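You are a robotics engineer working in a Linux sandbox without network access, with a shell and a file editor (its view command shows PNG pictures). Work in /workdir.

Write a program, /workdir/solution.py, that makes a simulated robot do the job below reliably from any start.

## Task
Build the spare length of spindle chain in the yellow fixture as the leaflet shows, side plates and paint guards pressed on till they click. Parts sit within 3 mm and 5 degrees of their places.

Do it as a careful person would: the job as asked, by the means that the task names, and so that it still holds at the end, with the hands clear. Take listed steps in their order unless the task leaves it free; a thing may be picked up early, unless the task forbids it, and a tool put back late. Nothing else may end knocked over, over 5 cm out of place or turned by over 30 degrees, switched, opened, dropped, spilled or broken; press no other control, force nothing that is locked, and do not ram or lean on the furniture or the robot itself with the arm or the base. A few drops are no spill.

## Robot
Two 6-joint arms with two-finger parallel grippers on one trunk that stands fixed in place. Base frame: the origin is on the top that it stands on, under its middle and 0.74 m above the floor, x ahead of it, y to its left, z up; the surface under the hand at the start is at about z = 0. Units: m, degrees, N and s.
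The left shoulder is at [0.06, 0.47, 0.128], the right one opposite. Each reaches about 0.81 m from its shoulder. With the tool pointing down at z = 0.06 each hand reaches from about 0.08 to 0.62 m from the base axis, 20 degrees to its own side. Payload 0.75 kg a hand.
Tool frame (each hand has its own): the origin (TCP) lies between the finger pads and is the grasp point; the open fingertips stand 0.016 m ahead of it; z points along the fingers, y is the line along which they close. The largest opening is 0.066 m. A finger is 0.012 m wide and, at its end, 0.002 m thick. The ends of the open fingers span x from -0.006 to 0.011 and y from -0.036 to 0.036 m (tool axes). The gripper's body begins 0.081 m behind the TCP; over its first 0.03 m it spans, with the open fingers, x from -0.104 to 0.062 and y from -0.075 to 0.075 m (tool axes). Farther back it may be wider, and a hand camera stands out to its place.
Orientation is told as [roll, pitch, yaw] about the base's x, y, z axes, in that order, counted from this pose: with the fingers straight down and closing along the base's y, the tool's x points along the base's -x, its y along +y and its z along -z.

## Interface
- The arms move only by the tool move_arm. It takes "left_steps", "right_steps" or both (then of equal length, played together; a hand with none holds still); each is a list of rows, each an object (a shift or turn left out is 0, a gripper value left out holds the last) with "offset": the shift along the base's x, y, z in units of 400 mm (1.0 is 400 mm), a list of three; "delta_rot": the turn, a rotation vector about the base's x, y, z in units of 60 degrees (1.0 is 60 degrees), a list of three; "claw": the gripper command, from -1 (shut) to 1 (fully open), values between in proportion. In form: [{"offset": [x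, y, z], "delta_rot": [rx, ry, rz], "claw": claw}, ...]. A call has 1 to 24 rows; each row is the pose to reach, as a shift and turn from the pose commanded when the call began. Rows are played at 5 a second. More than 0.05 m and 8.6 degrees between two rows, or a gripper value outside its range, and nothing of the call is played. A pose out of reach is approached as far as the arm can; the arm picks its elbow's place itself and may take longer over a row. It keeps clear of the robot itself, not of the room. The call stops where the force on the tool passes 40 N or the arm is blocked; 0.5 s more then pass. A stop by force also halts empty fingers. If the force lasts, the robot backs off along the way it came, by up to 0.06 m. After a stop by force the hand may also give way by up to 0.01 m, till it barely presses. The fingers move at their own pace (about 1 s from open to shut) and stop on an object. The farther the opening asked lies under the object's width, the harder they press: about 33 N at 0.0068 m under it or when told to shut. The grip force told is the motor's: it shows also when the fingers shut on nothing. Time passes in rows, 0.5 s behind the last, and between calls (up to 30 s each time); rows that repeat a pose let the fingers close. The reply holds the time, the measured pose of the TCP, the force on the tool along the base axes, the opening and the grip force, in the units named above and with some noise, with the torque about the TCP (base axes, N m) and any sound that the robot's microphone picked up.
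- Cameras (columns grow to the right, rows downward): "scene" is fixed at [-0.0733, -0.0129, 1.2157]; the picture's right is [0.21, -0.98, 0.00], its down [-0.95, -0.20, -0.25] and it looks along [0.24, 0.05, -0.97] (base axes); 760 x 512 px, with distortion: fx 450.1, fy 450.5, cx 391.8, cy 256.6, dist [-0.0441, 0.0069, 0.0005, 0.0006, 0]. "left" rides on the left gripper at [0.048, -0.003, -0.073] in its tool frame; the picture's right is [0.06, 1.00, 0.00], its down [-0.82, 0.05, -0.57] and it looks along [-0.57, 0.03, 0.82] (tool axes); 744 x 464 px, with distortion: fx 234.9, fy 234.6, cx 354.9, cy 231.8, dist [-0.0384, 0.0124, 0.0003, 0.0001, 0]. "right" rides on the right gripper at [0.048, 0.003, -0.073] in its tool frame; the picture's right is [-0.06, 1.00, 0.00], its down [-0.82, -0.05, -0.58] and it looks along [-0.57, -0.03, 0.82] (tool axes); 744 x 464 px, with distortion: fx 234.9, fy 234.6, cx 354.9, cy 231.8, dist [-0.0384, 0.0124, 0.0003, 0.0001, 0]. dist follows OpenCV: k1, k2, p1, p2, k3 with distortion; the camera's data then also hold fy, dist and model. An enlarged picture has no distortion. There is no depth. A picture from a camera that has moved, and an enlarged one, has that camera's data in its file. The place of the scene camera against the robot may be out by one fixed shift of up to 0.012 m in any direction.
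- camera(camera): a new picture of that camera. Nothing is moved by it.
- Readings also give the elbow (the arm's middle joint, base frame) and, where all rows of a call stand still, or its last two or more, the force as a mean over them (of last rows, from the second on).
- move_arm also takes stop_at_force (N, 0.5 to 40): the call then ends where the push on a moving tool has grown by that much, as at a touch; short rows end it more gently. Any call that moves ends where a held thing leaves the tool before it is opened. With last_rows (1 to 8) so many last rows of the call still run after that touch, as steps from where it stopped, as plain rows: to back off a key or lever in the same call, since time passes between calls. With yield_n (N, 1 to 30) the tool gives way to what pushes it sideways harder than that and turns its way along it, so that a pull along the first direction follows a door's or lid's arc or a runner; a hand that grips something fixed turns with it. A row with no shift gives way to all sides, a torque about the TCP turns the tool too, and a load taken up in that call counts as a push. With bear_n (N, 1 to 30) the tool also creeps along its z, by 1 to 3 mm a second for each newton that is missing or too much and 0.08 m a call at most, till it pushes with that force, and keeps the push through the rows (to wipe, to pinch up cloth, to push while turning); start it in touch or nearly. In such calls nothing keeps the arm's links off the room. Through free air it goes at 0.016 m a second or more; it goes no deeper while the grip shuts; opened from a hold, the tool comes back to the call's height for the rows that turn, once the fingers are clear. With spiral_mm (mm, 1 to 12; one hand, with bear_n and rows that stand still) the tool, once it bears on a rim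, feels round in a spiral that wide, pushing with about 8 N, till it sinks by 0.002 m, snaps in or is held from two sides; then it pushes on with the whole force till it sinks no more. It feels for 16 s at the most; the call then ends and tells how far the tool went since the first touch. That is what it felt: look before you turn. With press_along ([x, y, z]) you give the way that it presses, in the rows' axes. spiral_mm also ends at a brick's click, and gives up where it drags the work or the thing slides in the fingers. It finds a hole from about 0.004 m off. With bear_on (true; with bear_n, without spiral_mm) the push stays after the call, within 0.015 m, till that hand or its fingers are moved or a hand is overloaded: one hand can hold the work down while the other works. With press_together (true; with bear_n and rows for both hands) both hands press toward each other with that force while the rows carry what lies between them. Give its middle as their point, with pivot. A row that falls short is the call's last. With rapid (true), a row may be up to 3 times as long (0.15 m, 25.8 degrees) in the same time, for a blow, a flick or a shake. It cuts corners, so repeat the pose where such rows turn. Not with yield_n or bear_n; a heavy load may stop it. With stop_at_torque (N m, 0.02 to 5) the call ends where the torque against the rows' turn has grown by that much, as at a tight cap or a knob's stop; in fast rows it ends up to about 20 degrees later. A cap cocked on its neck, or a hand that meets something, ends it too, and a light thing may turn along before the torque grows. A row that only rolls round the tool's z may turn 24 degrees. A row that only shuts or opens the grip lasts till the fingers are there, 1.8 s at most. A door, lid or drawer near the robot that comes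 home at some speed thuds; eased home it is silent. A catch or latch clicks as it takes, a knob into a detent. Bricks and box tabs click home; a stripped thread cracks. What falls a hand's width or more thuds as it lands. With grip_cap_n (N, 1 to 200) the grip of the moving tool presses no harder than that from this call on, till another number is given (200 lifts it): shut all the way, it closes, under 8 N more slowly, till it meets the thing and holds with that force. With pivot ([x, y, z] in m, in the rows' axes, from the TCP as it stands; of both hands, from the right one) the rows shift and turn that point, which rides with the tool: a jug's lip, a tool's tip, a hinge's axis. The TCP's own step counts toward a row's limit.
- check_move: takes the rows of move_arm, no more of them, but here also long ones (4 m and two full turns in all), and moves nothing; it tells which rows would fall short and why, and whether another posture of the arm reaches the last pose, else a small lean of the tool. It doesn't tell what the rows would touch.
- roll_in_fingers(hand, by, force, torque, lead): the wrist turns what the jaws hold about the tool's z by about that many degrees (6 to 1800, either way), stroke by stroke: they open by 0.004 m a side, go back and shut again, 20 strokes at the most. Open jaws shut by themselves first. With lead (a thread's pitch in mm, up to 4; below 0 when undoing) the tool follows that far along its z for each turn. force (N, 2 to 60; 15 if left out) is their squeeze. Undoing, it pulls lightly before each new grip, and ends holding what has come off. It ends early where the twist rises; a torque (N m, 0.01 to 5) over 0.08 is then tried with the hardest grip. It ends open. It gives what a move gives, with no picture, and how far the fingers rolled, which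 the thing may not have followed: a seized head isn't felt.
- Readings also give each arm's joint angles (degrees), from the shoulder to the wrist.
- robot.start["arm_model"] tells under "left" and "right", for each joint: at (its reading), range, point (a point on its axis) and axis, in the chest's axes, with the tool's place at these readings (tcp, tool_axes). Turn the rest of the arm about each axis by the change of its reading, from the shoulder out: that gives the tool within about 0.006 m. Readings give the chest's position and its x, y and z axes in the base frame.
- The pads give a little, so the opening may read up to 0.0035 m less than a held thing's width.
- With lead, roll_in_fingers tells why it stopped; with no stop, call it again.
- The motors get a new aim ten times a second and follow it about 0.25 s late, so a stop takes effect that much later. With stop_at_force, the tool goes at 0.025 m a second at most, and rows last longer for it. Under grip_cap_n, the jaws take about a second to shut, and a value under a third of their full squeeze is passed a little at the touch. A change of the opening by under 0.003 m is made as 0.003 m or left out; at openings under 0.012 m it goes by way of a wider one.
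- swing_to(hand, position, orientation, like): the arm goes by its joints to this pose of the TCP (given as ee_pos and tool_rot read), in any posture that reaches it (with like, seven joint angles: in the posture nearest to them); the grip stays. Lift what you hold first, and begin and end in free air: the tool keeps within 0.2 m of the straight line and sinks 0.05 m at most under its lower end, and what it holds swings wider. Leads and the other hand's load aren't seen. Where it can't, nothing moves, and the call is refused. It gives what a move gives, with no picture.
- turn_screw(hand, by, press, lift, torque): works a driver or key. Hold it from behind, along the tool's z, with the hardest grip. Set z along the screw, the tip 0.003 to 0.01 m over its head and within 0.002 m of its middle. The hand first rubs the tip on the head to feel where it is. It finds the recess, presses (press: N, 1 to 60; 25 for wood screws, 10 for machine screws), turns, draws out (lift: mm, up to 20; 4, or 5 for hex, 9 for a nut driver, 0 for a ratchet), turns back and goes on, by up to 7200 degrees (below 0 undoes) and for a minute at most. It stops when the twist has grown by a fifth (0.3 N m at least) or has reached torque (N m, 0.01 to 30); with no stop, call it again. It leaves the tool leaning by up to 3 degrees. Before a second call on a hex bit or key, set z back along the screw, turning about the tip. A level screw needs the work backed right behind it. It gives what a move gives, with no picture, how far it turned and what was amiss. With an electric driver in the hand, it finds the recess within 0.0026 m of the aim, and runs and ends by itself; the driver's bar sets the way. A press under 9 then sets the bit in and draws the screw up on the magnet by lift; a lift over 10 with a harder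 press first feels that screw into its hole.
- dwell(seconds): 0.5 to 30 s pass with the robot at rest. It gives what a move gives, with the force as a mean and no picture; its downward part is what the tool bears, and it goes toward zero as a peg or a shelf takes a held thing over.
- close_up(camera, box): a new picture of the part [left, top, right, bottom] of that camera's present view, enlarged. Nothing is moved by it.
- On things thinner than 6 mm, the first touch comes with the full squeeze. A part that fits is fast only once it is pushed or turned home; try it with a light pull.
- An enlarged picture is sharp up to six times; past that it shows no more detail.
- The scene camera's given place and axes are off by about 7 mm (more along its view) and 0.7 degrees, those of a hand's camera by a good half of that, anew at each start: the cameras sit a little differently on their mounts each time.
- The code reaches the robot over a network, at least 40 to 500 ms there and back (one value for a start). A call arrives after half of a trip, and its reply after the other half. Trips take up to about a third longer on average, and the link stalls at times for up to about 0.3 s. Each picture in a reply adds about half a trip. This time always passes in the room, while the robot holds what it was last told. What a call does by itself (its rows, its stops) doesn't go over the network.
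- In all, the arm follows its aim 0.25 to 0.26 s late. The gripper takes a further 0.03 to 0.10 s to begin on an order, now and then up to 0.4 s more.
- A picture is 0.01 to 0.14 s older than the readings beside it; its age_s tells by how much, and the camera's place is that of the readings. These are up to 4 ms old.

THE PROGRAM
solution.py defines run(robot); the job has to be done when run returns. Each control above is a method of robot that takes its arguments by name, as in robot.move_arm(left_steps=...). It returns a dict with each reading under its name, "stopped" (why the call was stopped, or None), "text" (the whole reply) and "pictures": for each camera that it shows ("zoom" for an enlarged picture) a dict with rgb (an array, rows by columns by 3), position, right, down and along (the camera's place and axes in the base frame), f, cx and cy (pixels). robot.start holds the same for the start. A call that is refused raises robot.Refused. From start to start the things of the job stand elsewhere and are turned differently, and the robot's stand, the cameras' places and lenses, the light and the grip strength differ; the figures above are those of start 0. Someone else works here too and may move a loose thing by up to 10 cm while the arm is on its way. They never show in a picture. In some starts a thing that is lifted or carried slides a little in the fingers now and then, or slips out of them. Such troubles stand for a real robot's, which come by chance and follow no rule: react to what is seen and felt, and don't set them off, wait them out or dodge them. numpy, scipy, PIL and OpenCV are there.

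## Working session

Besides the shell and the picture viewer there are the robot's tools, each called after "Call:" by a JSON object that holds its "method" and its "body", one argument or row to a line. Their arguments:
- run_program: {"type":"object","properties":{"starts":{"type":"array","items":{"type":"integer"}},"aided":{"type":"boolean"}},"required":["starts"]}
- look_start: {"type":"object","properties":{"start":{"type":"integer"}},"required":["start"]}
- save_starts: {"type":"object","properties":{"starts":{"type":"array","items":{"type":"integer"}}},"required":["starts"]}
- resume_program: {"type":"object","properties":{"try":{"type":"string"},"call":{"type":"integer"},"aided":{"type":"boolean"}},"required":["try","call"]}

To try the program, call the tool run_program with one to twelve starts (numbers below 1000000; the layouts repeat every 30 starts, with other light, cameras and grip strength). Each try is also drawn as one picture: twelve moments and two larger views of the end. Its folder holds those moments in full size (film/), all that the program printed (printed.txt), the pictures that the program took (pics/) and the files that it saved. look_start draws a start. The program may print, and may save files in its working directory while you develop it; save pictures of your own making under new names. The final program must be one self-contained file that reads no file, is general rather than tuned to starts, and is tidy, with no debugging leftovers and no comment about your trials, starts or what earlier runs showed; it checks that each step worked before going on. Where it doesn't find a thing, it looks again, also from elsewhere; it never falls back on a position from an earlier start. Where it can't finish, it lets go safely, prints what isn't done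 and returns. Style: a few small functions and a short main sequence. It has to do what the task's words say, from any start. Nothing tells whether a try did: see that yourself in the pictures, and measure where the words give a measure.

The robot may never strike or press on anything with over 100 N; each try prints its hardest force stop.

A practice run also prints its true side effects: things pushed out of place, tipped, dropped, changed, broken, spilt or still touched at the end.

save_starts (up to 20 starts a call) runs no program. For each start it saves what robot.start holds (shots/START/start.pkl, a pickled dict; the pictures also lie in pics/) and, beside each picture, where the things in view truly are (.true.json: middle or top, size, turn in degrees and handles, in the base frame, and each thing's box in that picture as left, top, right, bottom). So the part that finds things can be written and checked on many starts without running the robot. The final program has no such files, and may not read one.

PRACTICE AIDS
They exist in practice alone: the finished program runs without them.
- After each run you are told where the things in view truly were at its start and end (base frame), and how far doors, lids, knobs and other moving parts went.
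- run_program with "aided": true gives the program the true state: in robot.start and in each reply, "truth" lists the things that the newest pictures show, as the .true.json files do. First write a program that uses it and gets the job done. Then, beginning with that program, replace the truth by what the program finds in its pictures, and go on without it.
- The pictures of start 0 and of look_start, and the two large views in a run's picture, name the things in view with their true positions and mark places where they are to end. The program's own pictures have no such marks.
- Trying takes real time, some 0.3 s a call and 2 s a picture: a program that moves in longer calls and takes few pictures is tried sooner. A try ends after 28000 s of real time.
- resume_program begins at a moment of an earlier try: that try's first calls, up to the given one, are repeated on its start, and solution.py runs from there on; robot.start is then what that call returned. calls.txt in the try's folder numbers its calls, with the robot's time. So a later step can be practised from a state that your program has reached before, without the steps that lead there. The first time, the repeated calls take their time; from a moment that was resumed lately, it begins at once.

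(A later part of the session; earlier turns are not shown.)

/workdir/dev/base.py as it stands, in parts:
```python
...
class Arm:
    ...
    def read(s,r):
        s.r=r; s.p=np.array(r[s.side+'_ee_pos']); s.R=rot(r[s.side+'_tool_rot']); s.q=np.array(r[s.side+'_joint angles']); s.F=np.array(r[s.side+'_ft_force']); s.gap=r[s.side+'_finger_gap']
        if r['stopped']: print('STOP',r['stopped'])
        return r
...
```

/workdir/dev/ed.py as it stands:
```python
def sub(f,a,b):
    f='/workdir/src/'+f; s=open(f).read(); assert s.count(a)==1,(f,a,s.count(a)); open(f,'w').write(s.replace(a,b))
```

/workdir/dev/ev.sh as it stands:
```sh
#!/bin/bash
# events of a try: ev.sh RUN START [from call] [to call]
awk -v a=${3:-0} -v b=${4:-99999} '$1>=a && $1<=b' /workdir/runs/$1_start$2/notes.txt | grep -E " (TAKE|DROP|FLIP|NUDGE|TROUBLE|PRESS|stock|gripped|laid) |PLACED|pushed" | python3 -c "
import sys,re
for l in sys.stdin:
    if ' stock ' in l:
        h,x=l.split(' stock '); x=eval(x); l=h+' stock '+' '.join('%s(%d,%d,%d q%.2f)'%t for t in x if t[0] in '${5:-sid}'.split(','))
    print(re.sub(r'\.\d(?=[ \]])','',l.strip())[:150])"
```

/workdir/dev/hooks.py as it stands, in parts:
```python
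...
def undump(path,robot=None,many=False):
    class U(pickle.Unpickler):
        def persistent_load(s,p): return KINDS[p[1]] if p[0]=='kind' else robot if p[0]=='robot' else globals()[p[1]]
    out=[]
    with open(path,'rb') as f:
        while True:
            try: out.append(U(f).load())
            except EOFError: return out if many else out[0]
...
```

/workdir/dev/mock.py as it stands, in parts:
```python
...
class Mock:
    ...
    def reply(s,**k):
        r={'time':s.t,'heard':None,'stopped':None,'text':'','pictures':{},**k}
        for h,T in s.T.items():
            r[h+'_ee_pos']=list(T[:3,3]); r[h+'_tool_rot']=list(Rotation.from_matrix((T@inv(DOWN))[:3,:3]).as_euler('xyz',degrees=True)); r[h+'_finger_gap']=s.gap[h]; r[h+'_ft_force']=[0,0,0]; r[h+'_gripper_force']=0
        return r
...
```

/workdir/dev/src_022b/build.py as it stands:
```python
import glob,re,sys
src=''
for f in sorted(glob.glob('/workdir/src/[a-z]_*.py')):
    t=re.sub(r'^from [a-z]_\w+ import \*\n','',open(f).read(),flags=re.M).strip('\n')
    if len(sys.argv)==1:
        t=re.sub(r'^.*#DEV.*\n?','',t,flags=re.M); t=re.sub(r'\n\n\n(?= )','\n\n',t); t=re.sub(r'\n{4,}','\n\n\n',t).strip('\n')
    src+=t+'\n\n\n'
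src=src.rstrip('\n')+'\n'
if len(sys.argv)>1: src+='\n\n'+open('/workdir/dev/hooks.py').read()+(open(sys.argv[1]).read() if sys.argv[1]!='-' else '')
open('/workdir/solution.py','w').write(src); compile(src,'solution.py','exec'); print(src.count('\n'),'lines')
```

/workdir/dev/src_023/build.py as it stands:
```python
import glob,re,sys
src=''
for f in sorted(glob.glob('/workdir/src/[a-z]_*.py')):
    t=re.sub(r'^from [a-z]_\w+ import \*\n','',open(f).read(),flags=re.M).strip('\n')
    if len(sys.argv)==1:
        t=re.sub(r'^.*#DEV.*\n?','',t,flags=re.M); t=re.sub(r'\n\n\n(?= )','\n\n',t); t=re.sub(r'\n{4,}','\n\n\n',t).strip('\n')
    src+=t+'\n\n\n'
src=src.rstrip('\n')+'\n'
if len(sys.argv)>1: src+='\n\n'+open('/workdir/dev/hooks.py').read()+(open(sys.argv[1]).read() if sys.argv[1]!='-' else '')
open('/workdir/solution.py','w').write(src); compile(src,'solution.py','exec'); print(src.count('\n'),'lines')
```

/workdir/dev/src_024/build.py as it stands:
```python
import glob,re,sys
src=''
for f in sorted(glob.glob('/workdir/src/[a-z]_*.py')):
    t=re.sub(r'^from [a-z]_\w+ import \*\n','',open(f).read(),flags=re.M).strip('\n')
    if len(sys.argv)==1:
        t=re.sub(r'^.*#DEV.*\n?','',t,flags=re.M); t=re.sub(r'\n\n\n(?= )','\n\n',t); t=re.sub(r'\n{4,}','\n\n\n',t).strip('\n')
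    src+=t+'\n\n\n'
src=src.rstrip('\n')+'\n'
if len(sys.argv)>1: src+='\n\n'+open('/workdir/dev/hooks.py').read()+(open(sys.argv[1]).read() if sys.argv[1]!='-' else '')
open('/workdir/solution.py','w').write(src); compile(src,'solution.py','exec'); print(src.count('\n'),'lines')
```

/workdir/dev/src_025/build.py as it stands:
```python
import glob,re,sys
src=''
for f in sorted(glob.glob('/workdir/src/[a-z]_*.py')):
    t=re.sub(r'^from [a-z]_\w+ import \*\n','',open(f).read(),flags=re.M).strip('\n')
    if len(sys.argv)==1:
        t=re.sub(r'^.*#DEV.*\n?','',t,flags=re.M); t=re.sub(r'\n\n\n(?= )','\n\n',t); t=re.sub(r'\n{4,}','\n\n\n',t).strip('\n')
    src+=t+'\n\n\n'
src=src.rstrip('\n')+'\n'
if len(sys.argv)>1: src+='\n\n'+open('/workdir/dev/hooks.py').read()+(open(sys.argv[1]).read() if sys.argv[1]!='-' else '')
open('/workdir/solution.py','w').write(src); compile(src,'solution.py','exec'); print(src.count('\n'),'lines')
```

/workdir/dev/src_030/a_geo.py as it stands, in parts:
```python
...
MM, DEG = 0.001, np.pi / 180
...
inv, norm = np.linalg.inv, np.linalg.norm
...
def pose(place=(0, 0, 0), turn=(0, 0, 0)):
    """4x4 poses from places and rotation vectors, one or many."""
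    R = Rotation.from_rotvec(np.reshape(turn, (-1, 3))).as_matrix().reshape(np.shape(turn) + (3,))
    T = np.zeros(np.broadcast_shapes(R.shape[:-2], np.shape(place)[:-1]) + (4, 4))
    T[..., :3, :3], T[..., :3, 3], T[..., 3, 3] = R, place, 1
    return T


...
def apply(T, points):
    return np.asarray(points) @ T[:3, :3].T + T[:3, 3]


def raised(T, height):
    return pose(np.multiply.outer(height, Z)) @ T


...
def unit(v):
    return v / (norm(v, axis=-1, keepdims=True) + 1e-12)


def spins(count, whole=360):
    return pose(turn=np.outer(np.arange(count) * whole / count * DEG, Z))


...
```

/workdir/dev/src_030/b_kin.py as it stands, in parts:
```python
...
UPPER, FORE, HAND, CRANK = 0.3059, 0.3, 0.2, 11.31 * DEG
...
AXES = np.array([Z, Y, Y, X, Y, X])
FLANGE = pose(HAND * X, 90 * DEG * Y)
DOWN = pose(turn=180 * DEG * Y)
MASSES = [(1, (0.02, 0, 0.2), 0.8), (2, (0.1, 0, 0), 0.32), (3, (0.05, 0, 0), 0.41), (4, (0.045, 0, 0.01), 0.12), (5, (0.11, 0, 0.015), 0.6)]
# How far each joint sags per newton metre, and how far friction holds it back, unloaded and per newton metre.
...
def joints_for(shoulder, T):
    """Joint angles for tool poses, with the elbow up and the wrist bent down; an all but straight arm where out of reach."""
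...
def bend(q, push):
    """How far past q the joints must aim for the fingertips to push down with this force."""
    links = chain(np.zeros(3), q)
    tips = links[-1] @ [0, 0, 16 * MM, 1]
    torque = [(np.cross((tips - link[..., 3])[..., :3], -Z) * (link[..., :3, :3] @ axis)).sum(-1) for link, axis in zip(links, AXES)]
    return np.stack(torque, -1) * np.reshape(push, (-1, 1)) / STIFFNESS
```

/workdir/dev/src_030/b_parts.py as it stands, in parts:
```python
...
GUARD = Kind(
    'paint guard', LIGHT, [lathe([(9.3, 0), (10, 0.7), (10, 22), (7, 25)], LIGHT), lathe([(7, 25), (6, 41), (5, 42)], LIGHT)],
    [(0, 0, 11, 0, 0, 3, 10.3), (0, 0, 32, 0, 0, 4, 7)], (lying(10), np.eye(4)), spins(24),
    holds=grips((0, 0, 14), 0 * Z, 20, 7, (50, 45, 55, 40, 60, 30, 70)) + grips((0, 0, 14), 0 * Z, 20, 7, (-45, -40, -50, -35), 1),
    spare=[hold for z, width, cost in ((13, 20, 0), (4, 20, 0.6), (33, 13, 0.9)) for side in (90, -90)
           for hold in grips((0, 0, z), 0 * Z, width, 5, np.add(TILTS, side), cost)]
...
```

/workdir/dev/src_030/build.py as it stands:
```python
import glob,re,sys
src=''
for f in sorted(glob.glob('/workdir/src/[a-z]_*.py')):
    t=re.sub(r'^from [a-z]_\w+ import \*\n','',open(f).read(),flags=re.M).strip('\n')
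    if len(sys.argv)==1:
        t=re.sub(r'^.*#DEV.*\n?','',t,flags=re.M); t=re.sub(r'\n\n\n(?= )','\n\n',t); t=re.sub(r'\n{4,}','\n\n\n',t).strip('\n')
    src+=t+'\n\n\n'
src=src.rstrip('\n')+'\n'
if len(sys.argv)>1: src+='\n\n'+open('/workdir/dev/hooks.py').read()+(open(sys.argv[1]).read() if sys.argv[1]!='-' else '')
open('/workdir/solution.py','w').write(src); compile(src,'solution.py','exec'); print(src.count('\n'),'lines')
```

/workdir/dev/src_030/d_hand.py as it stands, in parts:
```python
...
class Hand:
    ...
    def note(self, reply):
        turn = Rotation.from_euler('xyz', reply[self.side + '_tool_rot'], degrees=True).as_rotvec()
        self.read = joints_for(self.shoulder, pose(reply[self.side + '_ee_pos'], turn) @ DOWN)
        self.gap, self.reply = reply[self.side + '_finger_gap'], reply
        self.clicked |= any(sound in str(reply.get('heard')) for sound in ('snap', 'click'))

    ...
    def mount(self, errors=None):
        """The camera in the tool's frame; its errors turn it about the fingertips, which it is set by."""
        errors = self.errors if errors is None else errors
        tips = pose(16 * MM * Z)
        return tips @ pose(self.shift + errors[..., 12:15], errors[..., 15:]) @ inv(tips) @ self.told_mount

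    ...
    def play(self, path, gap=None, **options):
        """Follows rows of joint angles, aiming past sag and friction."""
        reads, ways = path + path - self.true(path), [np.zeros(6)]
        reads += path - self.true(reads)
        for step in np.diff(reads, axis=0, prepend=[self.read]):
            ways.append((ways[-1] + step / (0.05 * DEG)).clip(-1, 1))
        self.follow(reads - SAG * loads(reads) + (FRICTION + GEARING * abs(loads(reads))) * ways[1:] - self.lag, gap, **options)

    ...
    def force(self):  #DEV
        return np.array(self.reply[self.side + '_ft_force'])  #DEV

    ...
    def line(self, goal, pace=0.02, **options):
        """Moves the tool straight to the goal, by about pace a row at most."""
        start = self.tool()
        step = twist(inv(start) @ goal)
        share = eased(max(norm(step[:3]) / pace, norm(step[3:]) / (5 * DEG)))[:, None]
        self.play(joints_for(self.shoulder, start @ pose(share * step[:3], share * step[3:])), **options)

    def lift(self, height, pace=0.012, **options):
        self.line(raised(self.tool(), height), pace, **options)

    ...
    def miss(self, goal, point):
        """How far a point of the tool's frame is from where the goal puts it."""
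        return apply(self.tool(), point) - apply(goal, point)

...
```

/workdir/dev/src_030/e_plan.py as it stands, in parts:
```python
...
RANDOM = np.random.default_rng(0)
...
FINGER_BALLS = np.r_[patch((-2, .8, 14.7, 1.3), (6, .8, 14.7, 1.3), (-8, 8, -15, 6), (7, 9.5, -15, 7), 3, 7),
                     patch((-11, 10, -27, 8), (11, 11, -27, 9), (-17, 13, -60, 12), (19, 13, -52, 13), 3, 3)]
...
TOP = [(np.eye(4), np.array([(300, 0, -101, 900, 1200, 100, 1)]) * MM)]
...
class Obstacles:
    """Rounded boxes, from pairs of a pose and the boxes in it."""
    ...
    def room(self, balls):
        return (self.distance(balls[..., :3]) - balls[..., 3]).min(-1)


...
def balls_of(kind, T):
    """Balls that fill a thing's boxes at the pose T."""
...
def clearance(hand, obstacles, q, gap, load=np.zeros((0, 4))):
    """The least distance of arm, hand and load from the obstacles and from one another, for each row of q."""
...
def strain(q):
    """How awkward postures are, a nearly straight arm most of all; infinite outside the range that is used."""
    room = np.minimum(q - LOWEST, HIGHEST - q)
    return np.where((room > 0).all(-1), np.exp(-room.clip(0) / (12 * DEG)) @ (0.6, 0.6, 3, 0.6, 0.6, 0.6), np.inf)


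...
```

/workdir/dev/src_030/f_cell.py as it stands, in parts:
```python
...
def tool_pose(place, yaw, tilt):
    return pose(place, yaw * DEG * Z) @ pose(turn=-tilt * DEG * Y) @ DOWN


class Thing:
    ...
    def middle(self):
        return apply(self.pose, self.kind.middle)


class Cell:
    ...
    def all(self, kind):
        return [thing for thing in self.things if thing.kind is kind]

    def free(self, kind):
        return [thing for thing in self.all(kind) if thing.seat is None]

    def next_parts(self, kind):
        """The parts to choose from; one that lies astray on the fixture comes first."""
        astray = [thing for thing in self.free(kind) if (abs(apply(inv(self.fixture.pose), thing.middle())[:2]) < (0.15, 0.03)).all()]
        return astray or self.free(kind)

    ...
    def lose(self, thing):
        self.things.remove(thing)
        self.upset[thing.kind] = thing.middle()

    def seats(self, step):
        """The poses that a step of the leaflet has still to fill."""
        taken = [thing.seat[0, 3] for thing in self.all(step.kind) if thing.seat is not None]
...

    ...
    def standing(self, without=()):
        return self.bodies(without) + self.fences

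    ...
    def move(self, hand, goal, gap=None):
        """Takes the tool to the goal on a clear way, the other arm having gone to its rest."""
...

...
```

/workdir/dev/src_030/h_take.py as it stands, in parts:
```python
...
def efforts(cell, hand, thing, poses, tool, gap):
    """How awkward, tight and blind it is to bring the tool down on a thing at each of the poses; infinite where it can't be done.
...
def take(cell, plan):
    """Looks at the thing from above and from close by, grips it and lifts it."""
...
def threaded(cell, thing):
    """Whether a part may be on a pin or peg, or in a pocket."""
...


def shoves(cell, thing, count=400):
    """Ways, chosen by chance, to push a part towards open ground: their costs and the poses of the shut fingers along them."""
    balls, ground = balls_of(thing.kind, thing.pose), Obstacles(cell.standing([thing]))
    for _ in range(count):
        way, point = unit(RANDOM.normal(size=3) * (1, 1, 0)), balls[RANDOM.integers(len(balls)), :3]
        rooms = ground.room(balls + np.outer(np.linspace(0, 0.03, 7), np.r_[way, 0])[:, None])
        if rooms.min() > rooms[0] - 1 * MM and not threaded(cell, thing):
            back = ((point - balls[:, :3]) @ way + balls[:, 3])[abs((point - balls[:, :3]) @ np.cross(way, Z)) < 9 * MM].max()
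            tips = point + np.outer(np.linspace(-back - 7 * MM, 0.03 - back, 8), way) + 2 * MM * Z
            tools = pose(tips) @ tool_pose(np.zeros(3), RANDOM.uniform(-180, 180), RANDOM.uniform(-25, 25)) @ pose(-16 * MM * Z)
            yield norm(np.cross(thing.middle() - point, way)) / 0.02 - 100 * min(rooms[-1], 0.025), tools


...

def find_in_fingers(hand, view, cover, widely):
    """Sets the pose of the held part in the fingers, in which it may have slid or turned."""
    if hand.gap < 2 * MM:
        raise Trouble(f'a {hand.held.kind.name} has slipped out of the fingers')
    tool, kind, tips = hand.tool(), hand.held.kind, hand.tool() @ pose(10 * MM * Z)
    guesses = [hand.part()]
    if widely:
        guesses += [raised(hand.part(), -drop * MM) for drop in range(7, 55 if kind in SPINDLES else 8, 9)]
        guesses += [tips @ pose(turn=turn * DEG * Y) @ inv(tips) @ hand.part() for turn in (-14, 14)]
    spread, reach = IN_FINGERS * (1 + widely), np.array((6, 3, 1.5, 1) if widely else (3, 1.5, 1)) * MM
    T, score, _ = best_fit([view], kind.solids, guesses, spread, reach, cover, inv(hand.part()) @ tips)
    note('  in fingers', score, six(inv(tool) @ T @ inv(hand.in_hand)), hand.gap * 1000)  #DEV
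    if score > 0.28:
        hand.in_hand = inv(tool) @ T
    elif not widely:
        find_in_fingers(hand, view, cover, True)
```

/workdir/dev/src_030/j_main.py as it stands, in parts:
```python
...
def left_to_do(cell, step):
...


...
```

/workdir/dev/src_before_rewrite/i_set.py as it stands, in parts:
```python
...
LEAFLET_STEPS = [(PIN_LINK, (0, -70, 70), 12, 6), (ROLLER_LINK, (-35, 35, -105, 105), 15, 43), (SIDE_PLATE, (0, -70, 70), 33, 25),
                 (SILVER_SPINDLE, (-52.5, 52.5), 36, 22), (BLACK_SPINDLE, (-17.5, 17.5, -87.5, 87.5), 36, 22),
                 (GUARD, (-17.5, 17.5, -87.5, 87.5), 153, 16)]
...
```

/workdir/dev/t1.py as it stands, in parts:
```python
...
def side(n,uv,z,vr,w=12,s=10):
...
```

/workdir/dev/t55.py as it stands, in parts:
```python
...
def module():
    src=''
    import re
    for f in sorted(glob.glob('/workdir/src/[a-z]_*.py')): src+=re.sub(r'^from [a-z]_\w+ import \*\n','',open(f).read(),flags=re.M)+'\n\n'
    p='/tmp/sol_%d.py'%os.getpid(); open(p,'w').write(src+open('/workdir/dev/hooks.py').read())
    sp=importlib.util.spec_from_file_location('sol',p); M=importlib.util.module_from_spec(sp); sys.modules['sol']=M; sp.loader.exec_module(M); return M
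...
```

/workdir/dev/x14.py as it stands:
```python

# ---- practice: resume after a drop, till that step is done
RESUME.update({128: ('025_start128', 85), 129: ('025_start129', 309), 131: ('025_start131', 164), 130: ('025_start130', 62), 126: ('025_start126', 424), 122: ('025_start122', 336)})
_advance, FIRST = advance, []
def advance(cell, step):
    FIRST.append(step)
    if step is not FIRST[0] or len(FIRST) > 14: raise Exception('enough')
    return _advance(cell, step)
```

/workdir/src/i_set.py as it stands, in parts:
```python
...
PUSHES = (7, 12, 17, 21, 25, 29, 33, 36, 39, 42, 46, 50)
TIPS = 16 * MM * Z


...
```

```bash
cd /workdir && python3 - <<'EOF'
import sys; sys.path.insert(0,'/workdir/dev')
from ed import sub
s=open('/workdir/src/h_take.py').read()
a=s.index('def shoves'); b=s.index('def find_in_fingers')
s=s[:a]+'''def better_places(cell, thing):
    """The shifts by which a part is free to slide, each with a cost for how hard it is then to take."""
    balls, ground = balls_of(thing.kind, thing.pose), Obstacles(cell.standing([thing]))
    shifts = np.concatenate([spins(16)[:, :3, 0] * length for length in (0.025, 0.05)])
    takings = np.min([hold.cost + efforts(cell, hand, thing, pose(shifts) @ thing.pose, hold.tool, hold.opening)[0]
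                      for hand, hold in product(cell.hands, thing.kind.holds + thing.kind.spare)], axis=0)
    for shift, taking in zip(shifts, takings):
        rooms = ground.room(balls + np.outer(np.linspace(0, 1, 9), np.r_[shift, 0])[:, None])
        if rooms.min() > rooms[0] - 1 * MM and not threaded(cell, thing):
            yield shift, min(taking, 12) / 2 - 100 * min(rooms[-1], 0.025) + 10 * norm(thing.middle() + shift - cell.fixture.pose[:3, 3])


def shoves(cell, thing):
    """Ways, chosen by chance, to push a part to a better place: their costs and the poses of the shut fingers along them."""
    balls, fingers = balls_of(thing.kind, thing.pose), np.r_[FINGER_BALLS, FINGER_BALLS * (1, -1, 1, 1)]
    for (shift, cost), lean in product(better_places(cell, thing), np.linspace(0, 0.7, 100)):
        way, point, turn = unit(shift), balls[RANDOM.integers(len(balls)), :3], RANDOM.normal(0, lean, 3) * (1, 1, 0)
        tool = pose(point + 2 * MM * Z, turn) @ tool_pose(np.zeros(3), RANDOM.uniform(-180, 180), 0) @ pose(-TIPS)
        apart = balls[:, None, :3] - apply(tool, fingers[:, :3])
        overlap = (balls[:, 3:] + fingers[:, 3] + 5 * MM) ** 2 - norm(np.cross(apart, way), axis=2) ** 2
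        back = (np.sqrt(overlap.clip(0)) - apart @ way)[overlap > 0].max()
        tools = pose(np.outer(np.linspace(-back, norm(shift) + 5 * MM - back, 8), way)) @ tool
        yield cost + norm(np.cross(thing.middle() - point, way)) / 0.02 + 2 * norm(turn), tools


def nudge(cell, thing):
    """Pushes a part that can't be taken where it lies, if there is a way to; it has then to be found anew."""
    ways, obstacles = [], Obstacles(TOP + cell.standing([thing]))
    for (cost, tools), hand in product(shoves(cell, thing), cell.hands):
        q = joints_for(hand.shoulder, np.r_[tools, raised(tools[[0, -1]], 0.02), raised(tools[[0, -1]], 0.045)])
        if np.isfinite(strain(q)).all() and (room := clearance(hand, obstacles, q, 0).min()) > 0:
            ways.append((cost + strain(q).max() + 2 * np.exp(-room / (3 * MM)), hand, tools))
    if ways:
        cost, hand, tools = min(ways, key=lambda way: way[0])
        note('NUDGE', thing.kind.name, hand.side, cost, thing.middle() * 1000, (tools[-1] - tools[0])[:3, 3] * 1000, tools[0][:3, 2], len(ways))  #DEV
        cell.move(hand, raised(tools[0], 0.045), 0)
        hand.line(raised(tools[0], 6 * MM), 0.012)
        for tool in tools[[0, -1]]:
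            hand.line(raised(tool, -4 * MM), 0.005, stop_at_force=15)
            note('  pushed', miss=hand.miss(tool, np.zeros(3)) / MM, F=hand.force(), stop=bool(hand.reply['stopped']))  #DEV
        hand.lift(0.045)
    cell.lose(thing)


'''+s[b:]
open('/workdir/src/h_take.py','w').write(s)
sub('i_set.py','TIPS = 16 * MM * Z\n','')
sub('b_kin.py','''FLANGE = pose(HAND * X, 90 * DEG * Y)
''','''FLANGE = pose(HAND * X, 90 * DEG * Y)
TIPS = 16 * MM * Z
''')
sub('b_kin.py','tips = links[-1] @ [0, 0, 16 * MM, 1]','tips = links[-1] @ [*TIPS, 1]')
sub('d_hand.py','tips = pose(16 * MM * Z)','tips = pose(TIPS)')
EOF
cat > dev/t84.py <<'EOF'
"""offline: plan / detour / nudge chains.  t84.py RUN:START:SURVEY  |  t84.py rand SEED N"""
import sys; sys.path.insert(0,'/workdir/dev')
from t55 import *
from sol import *
def find_nudge(cell,thing):
    ways, obstacles = [], Obstacles(TOP + cell.standing([thing]))
    for (cost, tools), hand in product(shoves(cell, thing), cell.hands):
        q = joints_for(hand.shoulder, np.r_[tools, raised(tools[[0, -1]], 0.02), raised(tools[[0, -1]], 0.045)])
        if np.isfinite(strain(q)).all() and (room := clearance(hand, obstacles, q, 0).min()) > 0:
            ways.append((cost + strain(q).max() + 2 * np.exp(-room / (3 * MM)), hand, tools))
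    return min(ways,key=lambda w:w[0],default=None),len(ways)
def chain_of(cell,step,t):
    out=[]
    for k in range(4):
        o=play(cell,step); out+=o
        if o[-1]!='FAIL': break
        w,n=find_nudge(cell,t)
        if not w: out.append('NOWAY'); break
        d=(w[2][-1]-w[2][0])[:3,3]; d-=unit(d)*.005; out[-1]=f'nudge({w[1].side[0]},{np.round(d[:2]*1000)},tilt{np.degrees(np.arccos(-w[2][0][2,2])):.0f},n{n})'; t.pose=pose(d)@t.pose
    return out
if __name__=='__main__':
    for a in sys.argv[1:]:
        r,s,n=a.split(':'); cell,_=undump(f'/workdir/runs/{r}_start{s}/survey{n}.pkl'); cell.doubt=0.5
        step=next(s for s in LEAFLET_STEPS if left_to_do(cell,s)); t=cell.next_parts(step.kind)[0]; t0=time.time()
        print(a,*chain_of(cell,step,t),'%.0fs'%(time.time()-t0))
EOF
timeout 500 python3 dev/t84.py 030:156:676 030:156:676 2>&1 | tail -5
```

```text
030:156:676 nudge(l,[ 23. -10.],tilt33,n1) nudge(l,[ 10. -23.],tilt39,n1) nudge(l,[25.  0.],tilt42,n2) FAIL NOWAY 100s
030:156:676 nudge(l,[ 10. -23.],tilt35,n2) nudge(l,[  0. -25.],tilt44,n3) nudge(l,[-10. -23.],tilt34,n3) SET(4.3) 88s
```

```bash
cd /workdir && python3 - <<'EOF'
import sys; sys.path.insert(0,'/workdir/dev')
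from ed import sub
s=open('/workdir/src/h_take.py').read()
a=s.index('def shoves'); b=s.index('def find_in_fingers')
s=s[:a]+'''def awkwardness(hand, obstacles, tools, slack=0.0):
    """How hard it is for the shut fingers to take all of these poses; infinite if they can't, even with the slack."""
    q = joints_for(hand.shoulder, tools)
    room = clearance(hand, obstacles, q, 0).min() + slack if np.isfinite(strain(q)).all() else 0
    return strain(q).max() + 2 * np.exp(-room / (3 * MM + slack)) + 2 * np.arccos(-tools[0, 2, 2].clip(-1, 1)) if room > 0 else np.inf


def shoves(hand, obstacles, thing, places):
    """Ways, chosen by chance, to push a part to one of the places: their costs and the poses of the shut fingers along them."""
    balls, fingers = balls_of(thing.kind, thing.pose), np.r_[FINGER_BALLS, FINGER_BALLS * (1, -1, 1, 1)]
    turns = pose(turn=RANDOM.normal(0, 0.5, (2000, 3)) * (1, 1, 0)) @ spins(2000) @ DOWN @ pose(-TIPS)
    turns = sorted(turns, key=lambda turn: awkwardness(hand, obstacles, pose([thing.middle() + 2 * MM * Z]) @ turn, 0.01))[:50]
    for (shift, cost), turn in product(places, turns):
        way, point = unit(shift), balls[RANDOM.integers(len(balls)), :3] + 2 * MM * Z
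        apart = balls[:, None, :3] - point - apply(turn, fingers[:, :3])
        overlap = (balls[:, 3:] + fingers[:, 3] + 5 * MM) ** 2 - norm(np.cross(apart, way), axis=2) ** 2
        back = (np.sqrt(overlap.clip(0)) - apart @ way)[overlap > 0].max()
        tools = pose(point + np.outer(np.linspace(-back, norm(shift) + 5 * MM - back, 8), way)) @ turn
        effort = awkwardness(hand, obstacles, np.r_[tools, raised(tools[[0, -1]], 0.02), raised(tools[[0, -1]], 0.045)])
        yield cost + effort + norm(np.cross(thing.middle() - point, way)) / 0.02, hand, tools


def nudge(cell, thing):
    """Pushes a part that can't be taken where it lies, if there is a way to; it has then to be found anew."""
    places, obstacles = list(better_places(cell, thing)), Obstacles(TOP + cell.standing([thing]))
    ways = [way for hand in cell.hands for way in shoves(hand, obstacles, thing, places) if way[0] < np.inf]
    if ways:
        _, hand, tools = min(ways, key=lambda way: way[0])
        note('NUDGE', thing.kind.name, hand.side, _, thing.middle() * 1000, (tools[-1] - tools[0])[:3, 3] * 1000, tools[0][:3, 2], len(ways))  #DEV
        cell.move(hand, raised(tools[0], 0.045), 0)
        hand.line(raised(tools[0], 6 * MM), 0.012)
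        for tool in tools[[0, -1]]:
            hand.line(raised(tool, -4 * MM), 0.005, stop_at_force=15)
            note('  pushed', miss=hand.miss(tool, np.zeros(3)) / MM, F=hand.force(), stop=bool(hand.reply['stopped']))  #DEV
        hand.lift(0.045)
    cell.lose(thing)


'''+s[b:]
open('/workdir/src/h_take.py','w').write(s)
s=open('/workdir/dev/t84.py').read()
a=s.index('    ways, obstacles'); b=s.index('    return min(ways')
s=s[:a]+'''    places, obstacles = list(better_places(cell, thing)), Obstacles(TOP + cell.standing([thing]))
    ways = [way for hand in cell.hands for way in shoves(hand, obstacles, thing, places) if way[0] < np.inf]
'''+s[b:]
s=s.replace("if __name__=='__main__':\n","""def scatter(cell,t,R):
    ground=Obstacles(cell.standing([t]))
    while True:
        a=R.uniform(-np.pi,np.pi); p=np.array([R.uniform(-.03,.62),R.uniform(cell.border+.02,.5),0]); T=pose(p,a*Z)@t.kind.rests[R.integers(len(t.kind.rests))]
        r=ground.room(balls_of(t.kind,T))
        if r>-.001 and (r<.012 or p[0]>.5 and R.random()<.3): return T
if __name__=='__main__' and sys.argv[1]=='rand':
    R=np.random.default_rng(int(sys.argv[2])); F=sorted(glob.glob('/workdir/runs/030_start*/cell*.pkl'))
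    for i in range(int(sys.argv[3])):
        f=F[R.integers(len(F))]; cell=undump(f); step=next((s for s in LEAFLET_STEPS if left_to_do(cell,s)),None)
        if not step or not cell.free(step.kind) or not cell.seats(step) or any(h.held for h in cell.hands): continue
        t=cell.free(step.kind)[0]; cell.things=[x for x in cell.things if x is t or x not in cell.free(step.kind)]; t.pose=scatter(cell,t,R); t0=time.time(); cell.doubt=.5
        print(f[24:-4],t.kind.name[:4],np.round(t.middle()*1000),'up%.0f'%t.pose[2,2],*chain_of(cell,step,t),'%.0fs'%(time.time()-t0),flush=True)
elif __name__=='__main__':
""")
open('/workdir/dev/t84.py','w').write(s)
EOF
timeout 560 python3 dev/t84.py rand 1 60 > /tmp/r1.txt 2>&1 & timeout 300 python3 dev/t84.py 030:156:676 030:156:676 2>&1 | tail -5; timeout 330 python3 dev/t84.py rand 2 60 > /tmp/r2.txt 2>&1; wait; cat /tmp/r1.txt /tmp/r2.txt | grep -c SET; cat /tmp/r1.txt /tmp/r2.txt | grep -E "nudge|FAIL|Error" | cut -c1-210
```

```text
030:156:676 nudge(l,[ 23. -10.],tilt34,n32) nudge(l,[ 10. -23.],tilt44,n14) nudge(l,[-35. -35.],tilt49,n35) SET(4.3) 84s
030:156:676 nudge(l,[ 23. -10.],tilt39,n23) nudge(l,[ 18. -18.],tilt49,n19) nudge(l,[ 23. -10.],tilt56,n8) nudge(l,[-35. -35.],tilt48,n17) 112s
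104
51/cell436 blac [33. 63.  6.] up-0 nudge(l,[50.  0.],tilt21,n301) detour(r,h16,4.0,up1) SET(0.9) 11s
66/cell266 side [ 177. -262.    9.] up0 nudge(r,[-35.  35.],tilt1,n539) detour(r,h49,9.3,up1) SET(3.5) 8s
65/cell476 pain [537. -88.  10.] up0 nudge(r,[  0. -25.],tilt23,n486) detour(r,h12,4.4,up0) SET(2.0) 31s
66/cell593 pain [567. 481.  10.] up0 FAIL NOWAY 25s
51/cell292 side [533. 476.   9.] up0 nudge(l,[-50.   0.],tilt28,n12) detour(l,h41,13.3,up0) SET(5.9) 11s
65/cell175 side [560. -43.   2.] up1 nudge(r,[ 19. -46.],tilt36,n62) detour(r,h21,11.8,up1) SET(3.8) 6s
65/cell353 blac [212.   2.   6.] up-0 nudge(r,[ 0. 50.],tilt26,n6) nudge(l,[  0. -50.],tilt18,n68) nudge(r,[-10. -23.],tilt28,n33) detour(l,h14,6.0,up1) SET(-0.1) 27s
60/cell314 silv [ -8. -67.   8.] up-0 nudge(r,[ 19. -46.],tilt25,n380) nudge(r,[ 35. -35.],tilt3,n593) detour(r,h12,2.6,up1) SET(0.1) 15s
56/cell180 side [583. 134.   9.] up0 nudge(l,[25.  0.],tilt30,n1) FAIL NOWAY 11s
64/cell115 roll [480. -26.   8.] up0 nudge(r,[25.  0.],tilt55,n1) nudge(r,[-10. -23.],tilt36,n18) nudge(r,[ 10. -23.],tilt40,n17) nudge(r,[ 19. -46.],tilt38,n112) 25s
57/cell265 side [596. 492.   9.] up0 nudge(l,[-50.   0.],tilt21,n141) detour(l,h38,14.4,up0) detour(l,h49,9.2,up1) SET(3.6) 11s
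66/cell174 roll [181. 481.   8.] up0 nudge(l,[ 35. -35.],tilt29,n216) detour(l,h57,3.9,up1) SET(0.8) 8s
67/cell248 side [140. 360.   9.] up0 nudge(l,[ 46. -19.],tilt27,n188) detour(l,h27,10.9,up1) SET(3.4) 9s
66/cell174 roll [581. 494.   9.] up1 FAIL NOWAY 8s
```

```bash
cd /workdir; for s in 151 152 156 157 160 163 164 165 166 167 168 169; do f=runs/030_start$s/notes.txt; echo -n "$s: retry $(grep -c RETRY $f) spiral $(grep -c SPIRAL $f) other $(grep -c 'OTHER SEAT' $f) laid $(grep -c ' laid ' $f) nudge $(grep -c NUDGE $f) maxpush $(grep ' push ' $f | awk '{print $4}' | sort -n | tail -1) minspot $(grep ' spot ' $f | sed 's/ step.*//' | awk '{print $NF}' | sort -n | head -2 | tr '\n' ' ') minplaced $(grep PLACED $f | sed 's/ off.*//' | awk '{print $NF}' | sort -n | head -2 | tr '\n' ' ')"; echo; done; dev/ev.sh 030 168 0 999 rol,sil | grep -B3 -A3 -E "not where|does not sit" | cut -c1-140; dev/ev.sh 030 160 0 999 pai | grep -B1 -A2 -E "not where" | cut -c1-160
```

```text
151: retry 2 spiral 1 other 0 laid 3 nudge 0 maxpush 39 minspot 0.41 0.42  minplaced 0.47 0.55 
152: retry 1 spiral 2 other 1 laid 2 nudge 0 maxpush 36 minspot 0.43 0.45  minplaced 0.51 0.55 
156: retry 1 spiral 1 other 0 laid 2 nudge 0 maxpush 29 minspot 0.39 0.40  minplaced 0.39 0.46 
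157: retry 0 spiral 2 other 0 laid 1 nudge 0 maxpush 36 minspot 0.40 0.42  minplaced 0.49 0.54 
160: retry 0 spiral 2 other 0 laid 2 nudge 0 maxpush 33 minspot 0.01 0.39  minplaced 0.50 0.53 
163: retry 1 spiral 1 other 0 laid 1 nudge 0 maxpush 25 minspot 0.40 0.43  minplaced 0.48 0.56 
164: retry 1 spiral 0 other 0 laid 1 nudge 0 maxpush 39 minspot 0.41 0.41  minplaced 0.51 0.52 
165: retry 1 spiral 1 other 0 laid 1 nudge 0 maxpush 33 minspot 0.41 0.43  minplaced 0.46 0.49 
166: retry 4 spiral 3 other 0 laid 2 nudge 0 maxpush 36 minspot 0.42 0.43  minplaced 0.52 0.52 
167: retry 3 spiral 0 other 0 laid 2 nudge 0 maxpush 39 minspot 0.39 0.44  minplaced 0.53 0.53 
168: retry 0 spiral 2 other 0 laid 3 nudge 0 maxpush 33 minspot 0.01 0.42  minplaced 0.50 0.51 
169: retry 1 spiral 2 other 0 laid 5 nudge 0 maxpush 36 minspot 0.38 0.41  minplaced 0.51 0.52 
213 452s gripped 10.40 miss=[1 -0 0 -0 0 -0] F=[0 -0 4]
229 477s PLACED roller link 0.67 off=[0 1 -0 1 0 0]
229 477s TAKE roller link left 1 1.22 [435 356 9] [249 -47 15]
232 483s TROUBLE a roller link is not where it was
255 527s stock rol(160,180,9 q0.86) sil(424,-261,88 q0.69) sil(428,-214,88 q0.47) rol(478,432,8 q0.84)
255 527s TAKE roller link left 2 1.24 [159 180 8] [249 -47 15]
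263 569s gripped 10.40 miss=[0 0 1 -0 0 -0] F=[0 -0 1]
--
443 869s TAKE silver spindle right 3 0.33 [427 -213 87] [254 40 36]
450 881s gripped 10.40 miss=[2 1 2 0 0 0] F=[-1 -1 1]
464 904s PLACED silver spindle 0.53 off=[3 0 -0 0 -2 0]
464 904s TROUBLE a silver spindle does not sit in its place
466 911s TAKE silver spindle left 0 0.04 [253 39 114] [254 40 36]
473 922s gripped 10.40 miss=[0 -0 1 -0 0 0] F=[0 -0 0]
487 945s PLACED silver spindle 0.53 off=[0 -0 -0 0 -0 0]
521 884s TAKE paint guard left 24 3.72 [184 138 10] [426 313 10]
525 896s TROUBLE a paint guard is not where it was
549 944s stock pai(306,-146,10 q0.86) pai(226,204,10 q0.90)
549 944s TAKE paint guard left 24 3.46 [225 204 10] [421 314 10]
```

```bash
cd /workdir && ls runs/030_start156/cell652.pkl && sed -i "s/^RESUME.update({/RESUME.update({156: ('030_start156', 652), /" dev/x14.py && python3 src/build.py dev/x14.py && python3 - <<'EOF'
import sys; sys.path.insert(0,'/workdir/dev')
from t55 import *
from sol import *
cell,_=undump('/workdir/runs/030_start156/survey676.pkl'); g=cell.free(GUARD)[0]
cell.move=lambda *a:None
for h in cell.hands: h.line=h.lift=lambda *a,**k:None; h.reply={h.side+'_ft_force':[0,0,0],'stopped':None}
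nudge(cell,g); print('dry run ok',len(cell.free(GUARD)))
EOF
```

```text
runs/030_start156/cell652.pkl
1871 lines
dry run ok 0
```

Call:
{"method": "resume_program", "body": {
  "try": "030_start156",
  "call": 652,
  "aided": true
}}

```text
start 156: the program ran to its end; ended at 2249 s after 388 calls; force stops 0; side effects: none; picture: runs/031_start156/film.png
truly, at the start (base frame, m): pin link middle [0.2, 0.157, 0.023], turned -50.0 degrees; pin link middle [0.369, 0.059, 0.023], turned -161.0 degrees; pin link middle [0.136, 0.215, 0.023], turned -108.0 degrees; roller link middle [0.331, 0.153, 0.009], turned 44.0 degrees; roller link middle [0.33, 0.291, 0.009], turned 57.0 degrees; roller link middle [0.33, 0.43, 0.009], turned 152.0 degrees; roller link middle [0.197, 0.367, 0.009], turned 11.0 degrees; black spindle middle [0.446, 0.11, 0.077], turned 89.0 degrees; silver spindle middle [0.444, -0.09, 0.089], turned 89.0 degrees; black spindle middle [0.445, 0.06, 0.077], turned 89.0 degrees; black spindle middle [0.445, 0.01, 0.077], turned 89.0 degrees; silver spindle middle [0.443, -0.14, 0.089], turned 89.0 degrees; black spindle middle [0.444, -0.04, 0.077], turned 89.0 degrees; side plate middle [0.285, -0.154, 0.022], turned -88.0 degrees; side plate middle [0.331, -0.152, 0.022], turned -88.0 degrees; side plate middle [0.377, -0.15, 0.022], turned -88.0 degrees
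truly, at the end (base frame, m): pin link middle [0.257, 0.16, 0.035], turned 90.0 degrees; pin link middle [0.258, 0.02, 0.035], turned -92.0 degrees; pin link middle [0.258, 0.09, 0.035], turned -89.0 degrees; roller link middle [0.257, 0.125, 0.024], turned 91.0 degrees; roller link middle [0.258, 0.055, 0.024], turned 91.0 degrees; roller link middle [0.258, 0.195, 0.024], turned 89.0 degrees; roller link middle [0.258, -0.015, 0.024], turned 90.0 degrees; black spindle middle [0.257, 0.177, 0.103], turned 0.0 degrees; silver spindle middle [0.257, 0.142, 0.115], turned -13.0 degrees; black spindle middle [0.259, 0.073, 0.103], turned 117.0 degrees; black spindle middle [0.258, 0.108, 0.103], turned 137.0 degrees; silver spindle middle [0.258, 0.038, 0.115], turned 163.0 degrees; black spindle middle [0.258, 0.003, 0.103], turned 88.0 degrees; side plate middle [0.258, 0.02, 0.035], turned -92.0 degrees; side plate middle [0.258, 0.09, 0.035], turned 90.0 degrees; side plate middle [0.257, 0.16, 0.035], turned 90.0 degrees
Trying again: no hand can bring a paint guard to its place
Trying again: no hand can bring a paint guard to its place
Trying again: no hand can bring a paint guard to its place
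Trying again: no hand can bring a paint guard to its place
Trying again: no hand can bring a paint guard to its place
Trying again: no hand can bring a paint guard to its place
Trying again: a paint guard is not where it was
The chain is built.
```

```bash
cd /workdir; dev/ev.sh 031 156 0 9999 pai | grep -v TROUBLE | cut -c1-150
```

```text
676 1279s stock pai(577,125,10 q0.91)
676 1279s NUDGE paint guard left 9.26 [577 125 9] [27 -11 0] [0 0 -0] 33
680 1319s   pushed miss=[1 -2 -6] F=[-0 -0 0] stop=False
681 1321s   pushed miss=[1 -1 -5] F=[-2 3 1] stop=False
705 1369s stock pai(597,153,9 q0.47)
752 1494s stock pai(597,154,9 q0.42)
797 1614s stock pai(594,153,12 q0.53)
844 1740s stock pai(597,153,9 q0.48)
891 1865s stock pai(595,152,13 q0.53)
891 1865s NUDGE paint guard left 13.51 [595 152 12] [30 0 0] [0 0 -0] 1
895 1908s   pushed miss=[0 -1 -6] F=[0 -0 1] stop=False
896 1910s   pushed miss=[0 -3 -6] F=[-3 3 0] stop=False
944 2005s stock pai(612,155,23 q0.33)
944 2005s TAKE paint guard left 69 9.70 [612 155 22] [332 234 10]
995 2137s stock pai(515,15,10 q0.81)
995 2137s TAKE paint guard left 4 1.85 [515 14 10] [256 108 154]
1004 2184s gripped 19.20 miss=[0 -1 3 -0 0 0] F=[-0 0 5]
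1019 2210s PLACED paint guard 0.57 off=[-1 -0 1 -0 0 -0]
1019 2210s PRESS paint guard left 1.32 [-61 9 -9 0 89 103] [0 2 2 -0 0 -0]
```

```bash
cd /workdir && python3 - <<'EOF'
import sys; sys.path.insert(0,'/workdir/dev')
from ed import sub
sub('h_take.py','''    """The shifts by which a part is free to slide, each with a cost for how hard it is then to take."""''','''    """The shifts by which a part is free to slide, each with a cost for how hard it is then to take.

    While it can't be taken at all, it should come nearer to the fixture. A round part is best rolled."""''')
sub('h_take.py','''            yield shift, min(taking, 12) / 2 - 100 * min(rooms[-1], 0.025) + 10 * norm(thing.middle() + shift - cell.fixture.pose[:3, 3])''','''            outward = shift @ (thing.middle() - cell.fixture.pose[:3, 3])
            askew = abs(unit(shift) @ thing.pose[:3, 2]) * (len(thing.kind.turns) > 4)
            yield shift, min(taking / 2, 8 + 300 * outward) - 100 * min(rooms[-1], 0.025) + 2 * askew''')
EOF
timeout 560 python3 dev/t84.py rand 1 60 > /tmp/r1.txt 2>&1 & timeout 300 python3 dev/t84.py 030:156:676 030:156:676 030:156:676 2>&1 | tail -5; timeout 260 python3 dev/t84.py rand 2 60 > /tmp/r2.txt 2>&1; wait; cat /tmp/r1.txt /tmp/r2.txt | wc -l;  cat /tmp/r1.txt /tmp/r2.txt | grep -c SET; cat /tmp/r1.txt /tmp/r2.txt | grep -E "nudge|FAIL|Error" | grep -v SET | cut -c1-210
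```

```text
030:156:676 nudge(l,[  0. -25.],tilt41,n32) nudge(l,[-19. -46.],tilt39,n121) SET(4.0) 46s
030:156:676 nudge(l,[  0. -25.],tilt47,n30) nudge(l,[-19. -46.],tilt38,n132) SET(4.0) 44s
030:156:676 nudge(l,[  0. -50.],tilt38,n34) nudge(l,[-10. -23.],tilt36,n179) SET(4.2) 64s
108
104
66/cell593 pain [567. 481.  10.] up0 FAIL NOWAY 23s
56/cell180 side [583. 134.   9.] up0 FAIL NOWAY 7s
64/cell115 roll [480. -26.   8.] up0 nudge(r,[25.  0.],tilt55,n1) nudge(r,[-10. -23.],tilt36,n18) nudge(r,[  0. -25.],tilt43,n17) nudge(r,[ 19. -46.],tilt28,n103) 32s
66/cell174 roll [581. 494.   9.] up1 FAIL NOWAY 8s
```

```bash
cd /workdir && ls && ls src dev | head -100 && wc -l src/*.py && cat src/build.py
```

```text
dev
peek.py
pics
runs
shots
solution.py
src
start0
dev:
__pycache__
ba.py
ba2.py
base.py
cal.pkl
e1.py
ed.py
ev.sh
hooks.py
jarm.py
kin.py
mock.py
mont.py
rec.py
src_017
src_018
src_020
src_021
src_022
src_022b
src_023
src_024
src_025
src_030
src_before_rewrite
sv0.pkl
sv1.pkl
sv10.pkl
sv12.pkl
sv13.pkl
sv15.pkl
sv16.pkl
sv18.pkl
sv2.pkl
sv6.pkl
sv7.pkl
sv9.pkl
t1.py
t10.py
t11.py
t12.py
t13.py
t14.py
t15.py
t16.py
t17.py
t18.py
t19.py
t2.py
t20.py
t21.py
t22.py
t23.py
t24.py
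t25.py
t26.py
t27.py
t28.py
t29.py
t3.py
t30.py
t31.py
t32.py
t33.py
t34.py
t35.py
t36.py
t37.py
t38.py
t39.py
t4.py
t40.py
t41.py
t42.py
t43.py
t44.py
t45.py
t46.py
t47.py
t48.py
t49.py
t5.py
t50.py
t51.py
t52.py
t53.py
t54.py
t55.py
t56.py
t57.py
t58.py
t59.py
t6.py
t60.py
t61.py
t62.py
t63.py
t64.py
t65.py
  124 src/a_geo.py
   52 src/b_kin.py
  138 src/b_parts.py
   10 src/build.py
  250 src/c_see.py
  157 src/d_hand.py
  116 src/e_plan.py
  131 src/f_cell.py
  265 src/g_find.py
  239 src/h_take.py
  189 src/i_set.py
  117 src/j_main.py
 1788 total
import glob,re,sys
src=''
for f in sorted(glob.glob('/workdir/src/[a-z]_*.py')):
    t=re.sub(r'^from [a-z]_\w+ import \*\n','',open(f).read(),flags=re.M).strip('\n')
    if len(sys.argv)==1:
        t=re.sub(r'^.*#DEV.*\n?','',t,flags=re.M); t=re.sub(r'\n\n\n(?= )','\n\n',t); t=re.sub(r'\n{4,}','\n\n\n',t).strip('\n')
    src+=t+'\n\n\n'
src=src.rstrip('\n')+'\n'
if len(sys.argv)>1: src+='\n\n'+open('/workdir/dev/hooks.py').read()+(open(sys.argv[1]).read() if sys.argv[1]!='-' else '')
open('/workdir/solution.py','w').write(src); compile(src,'solution.py','exec'); print(src.count('\n'),'lines')
```

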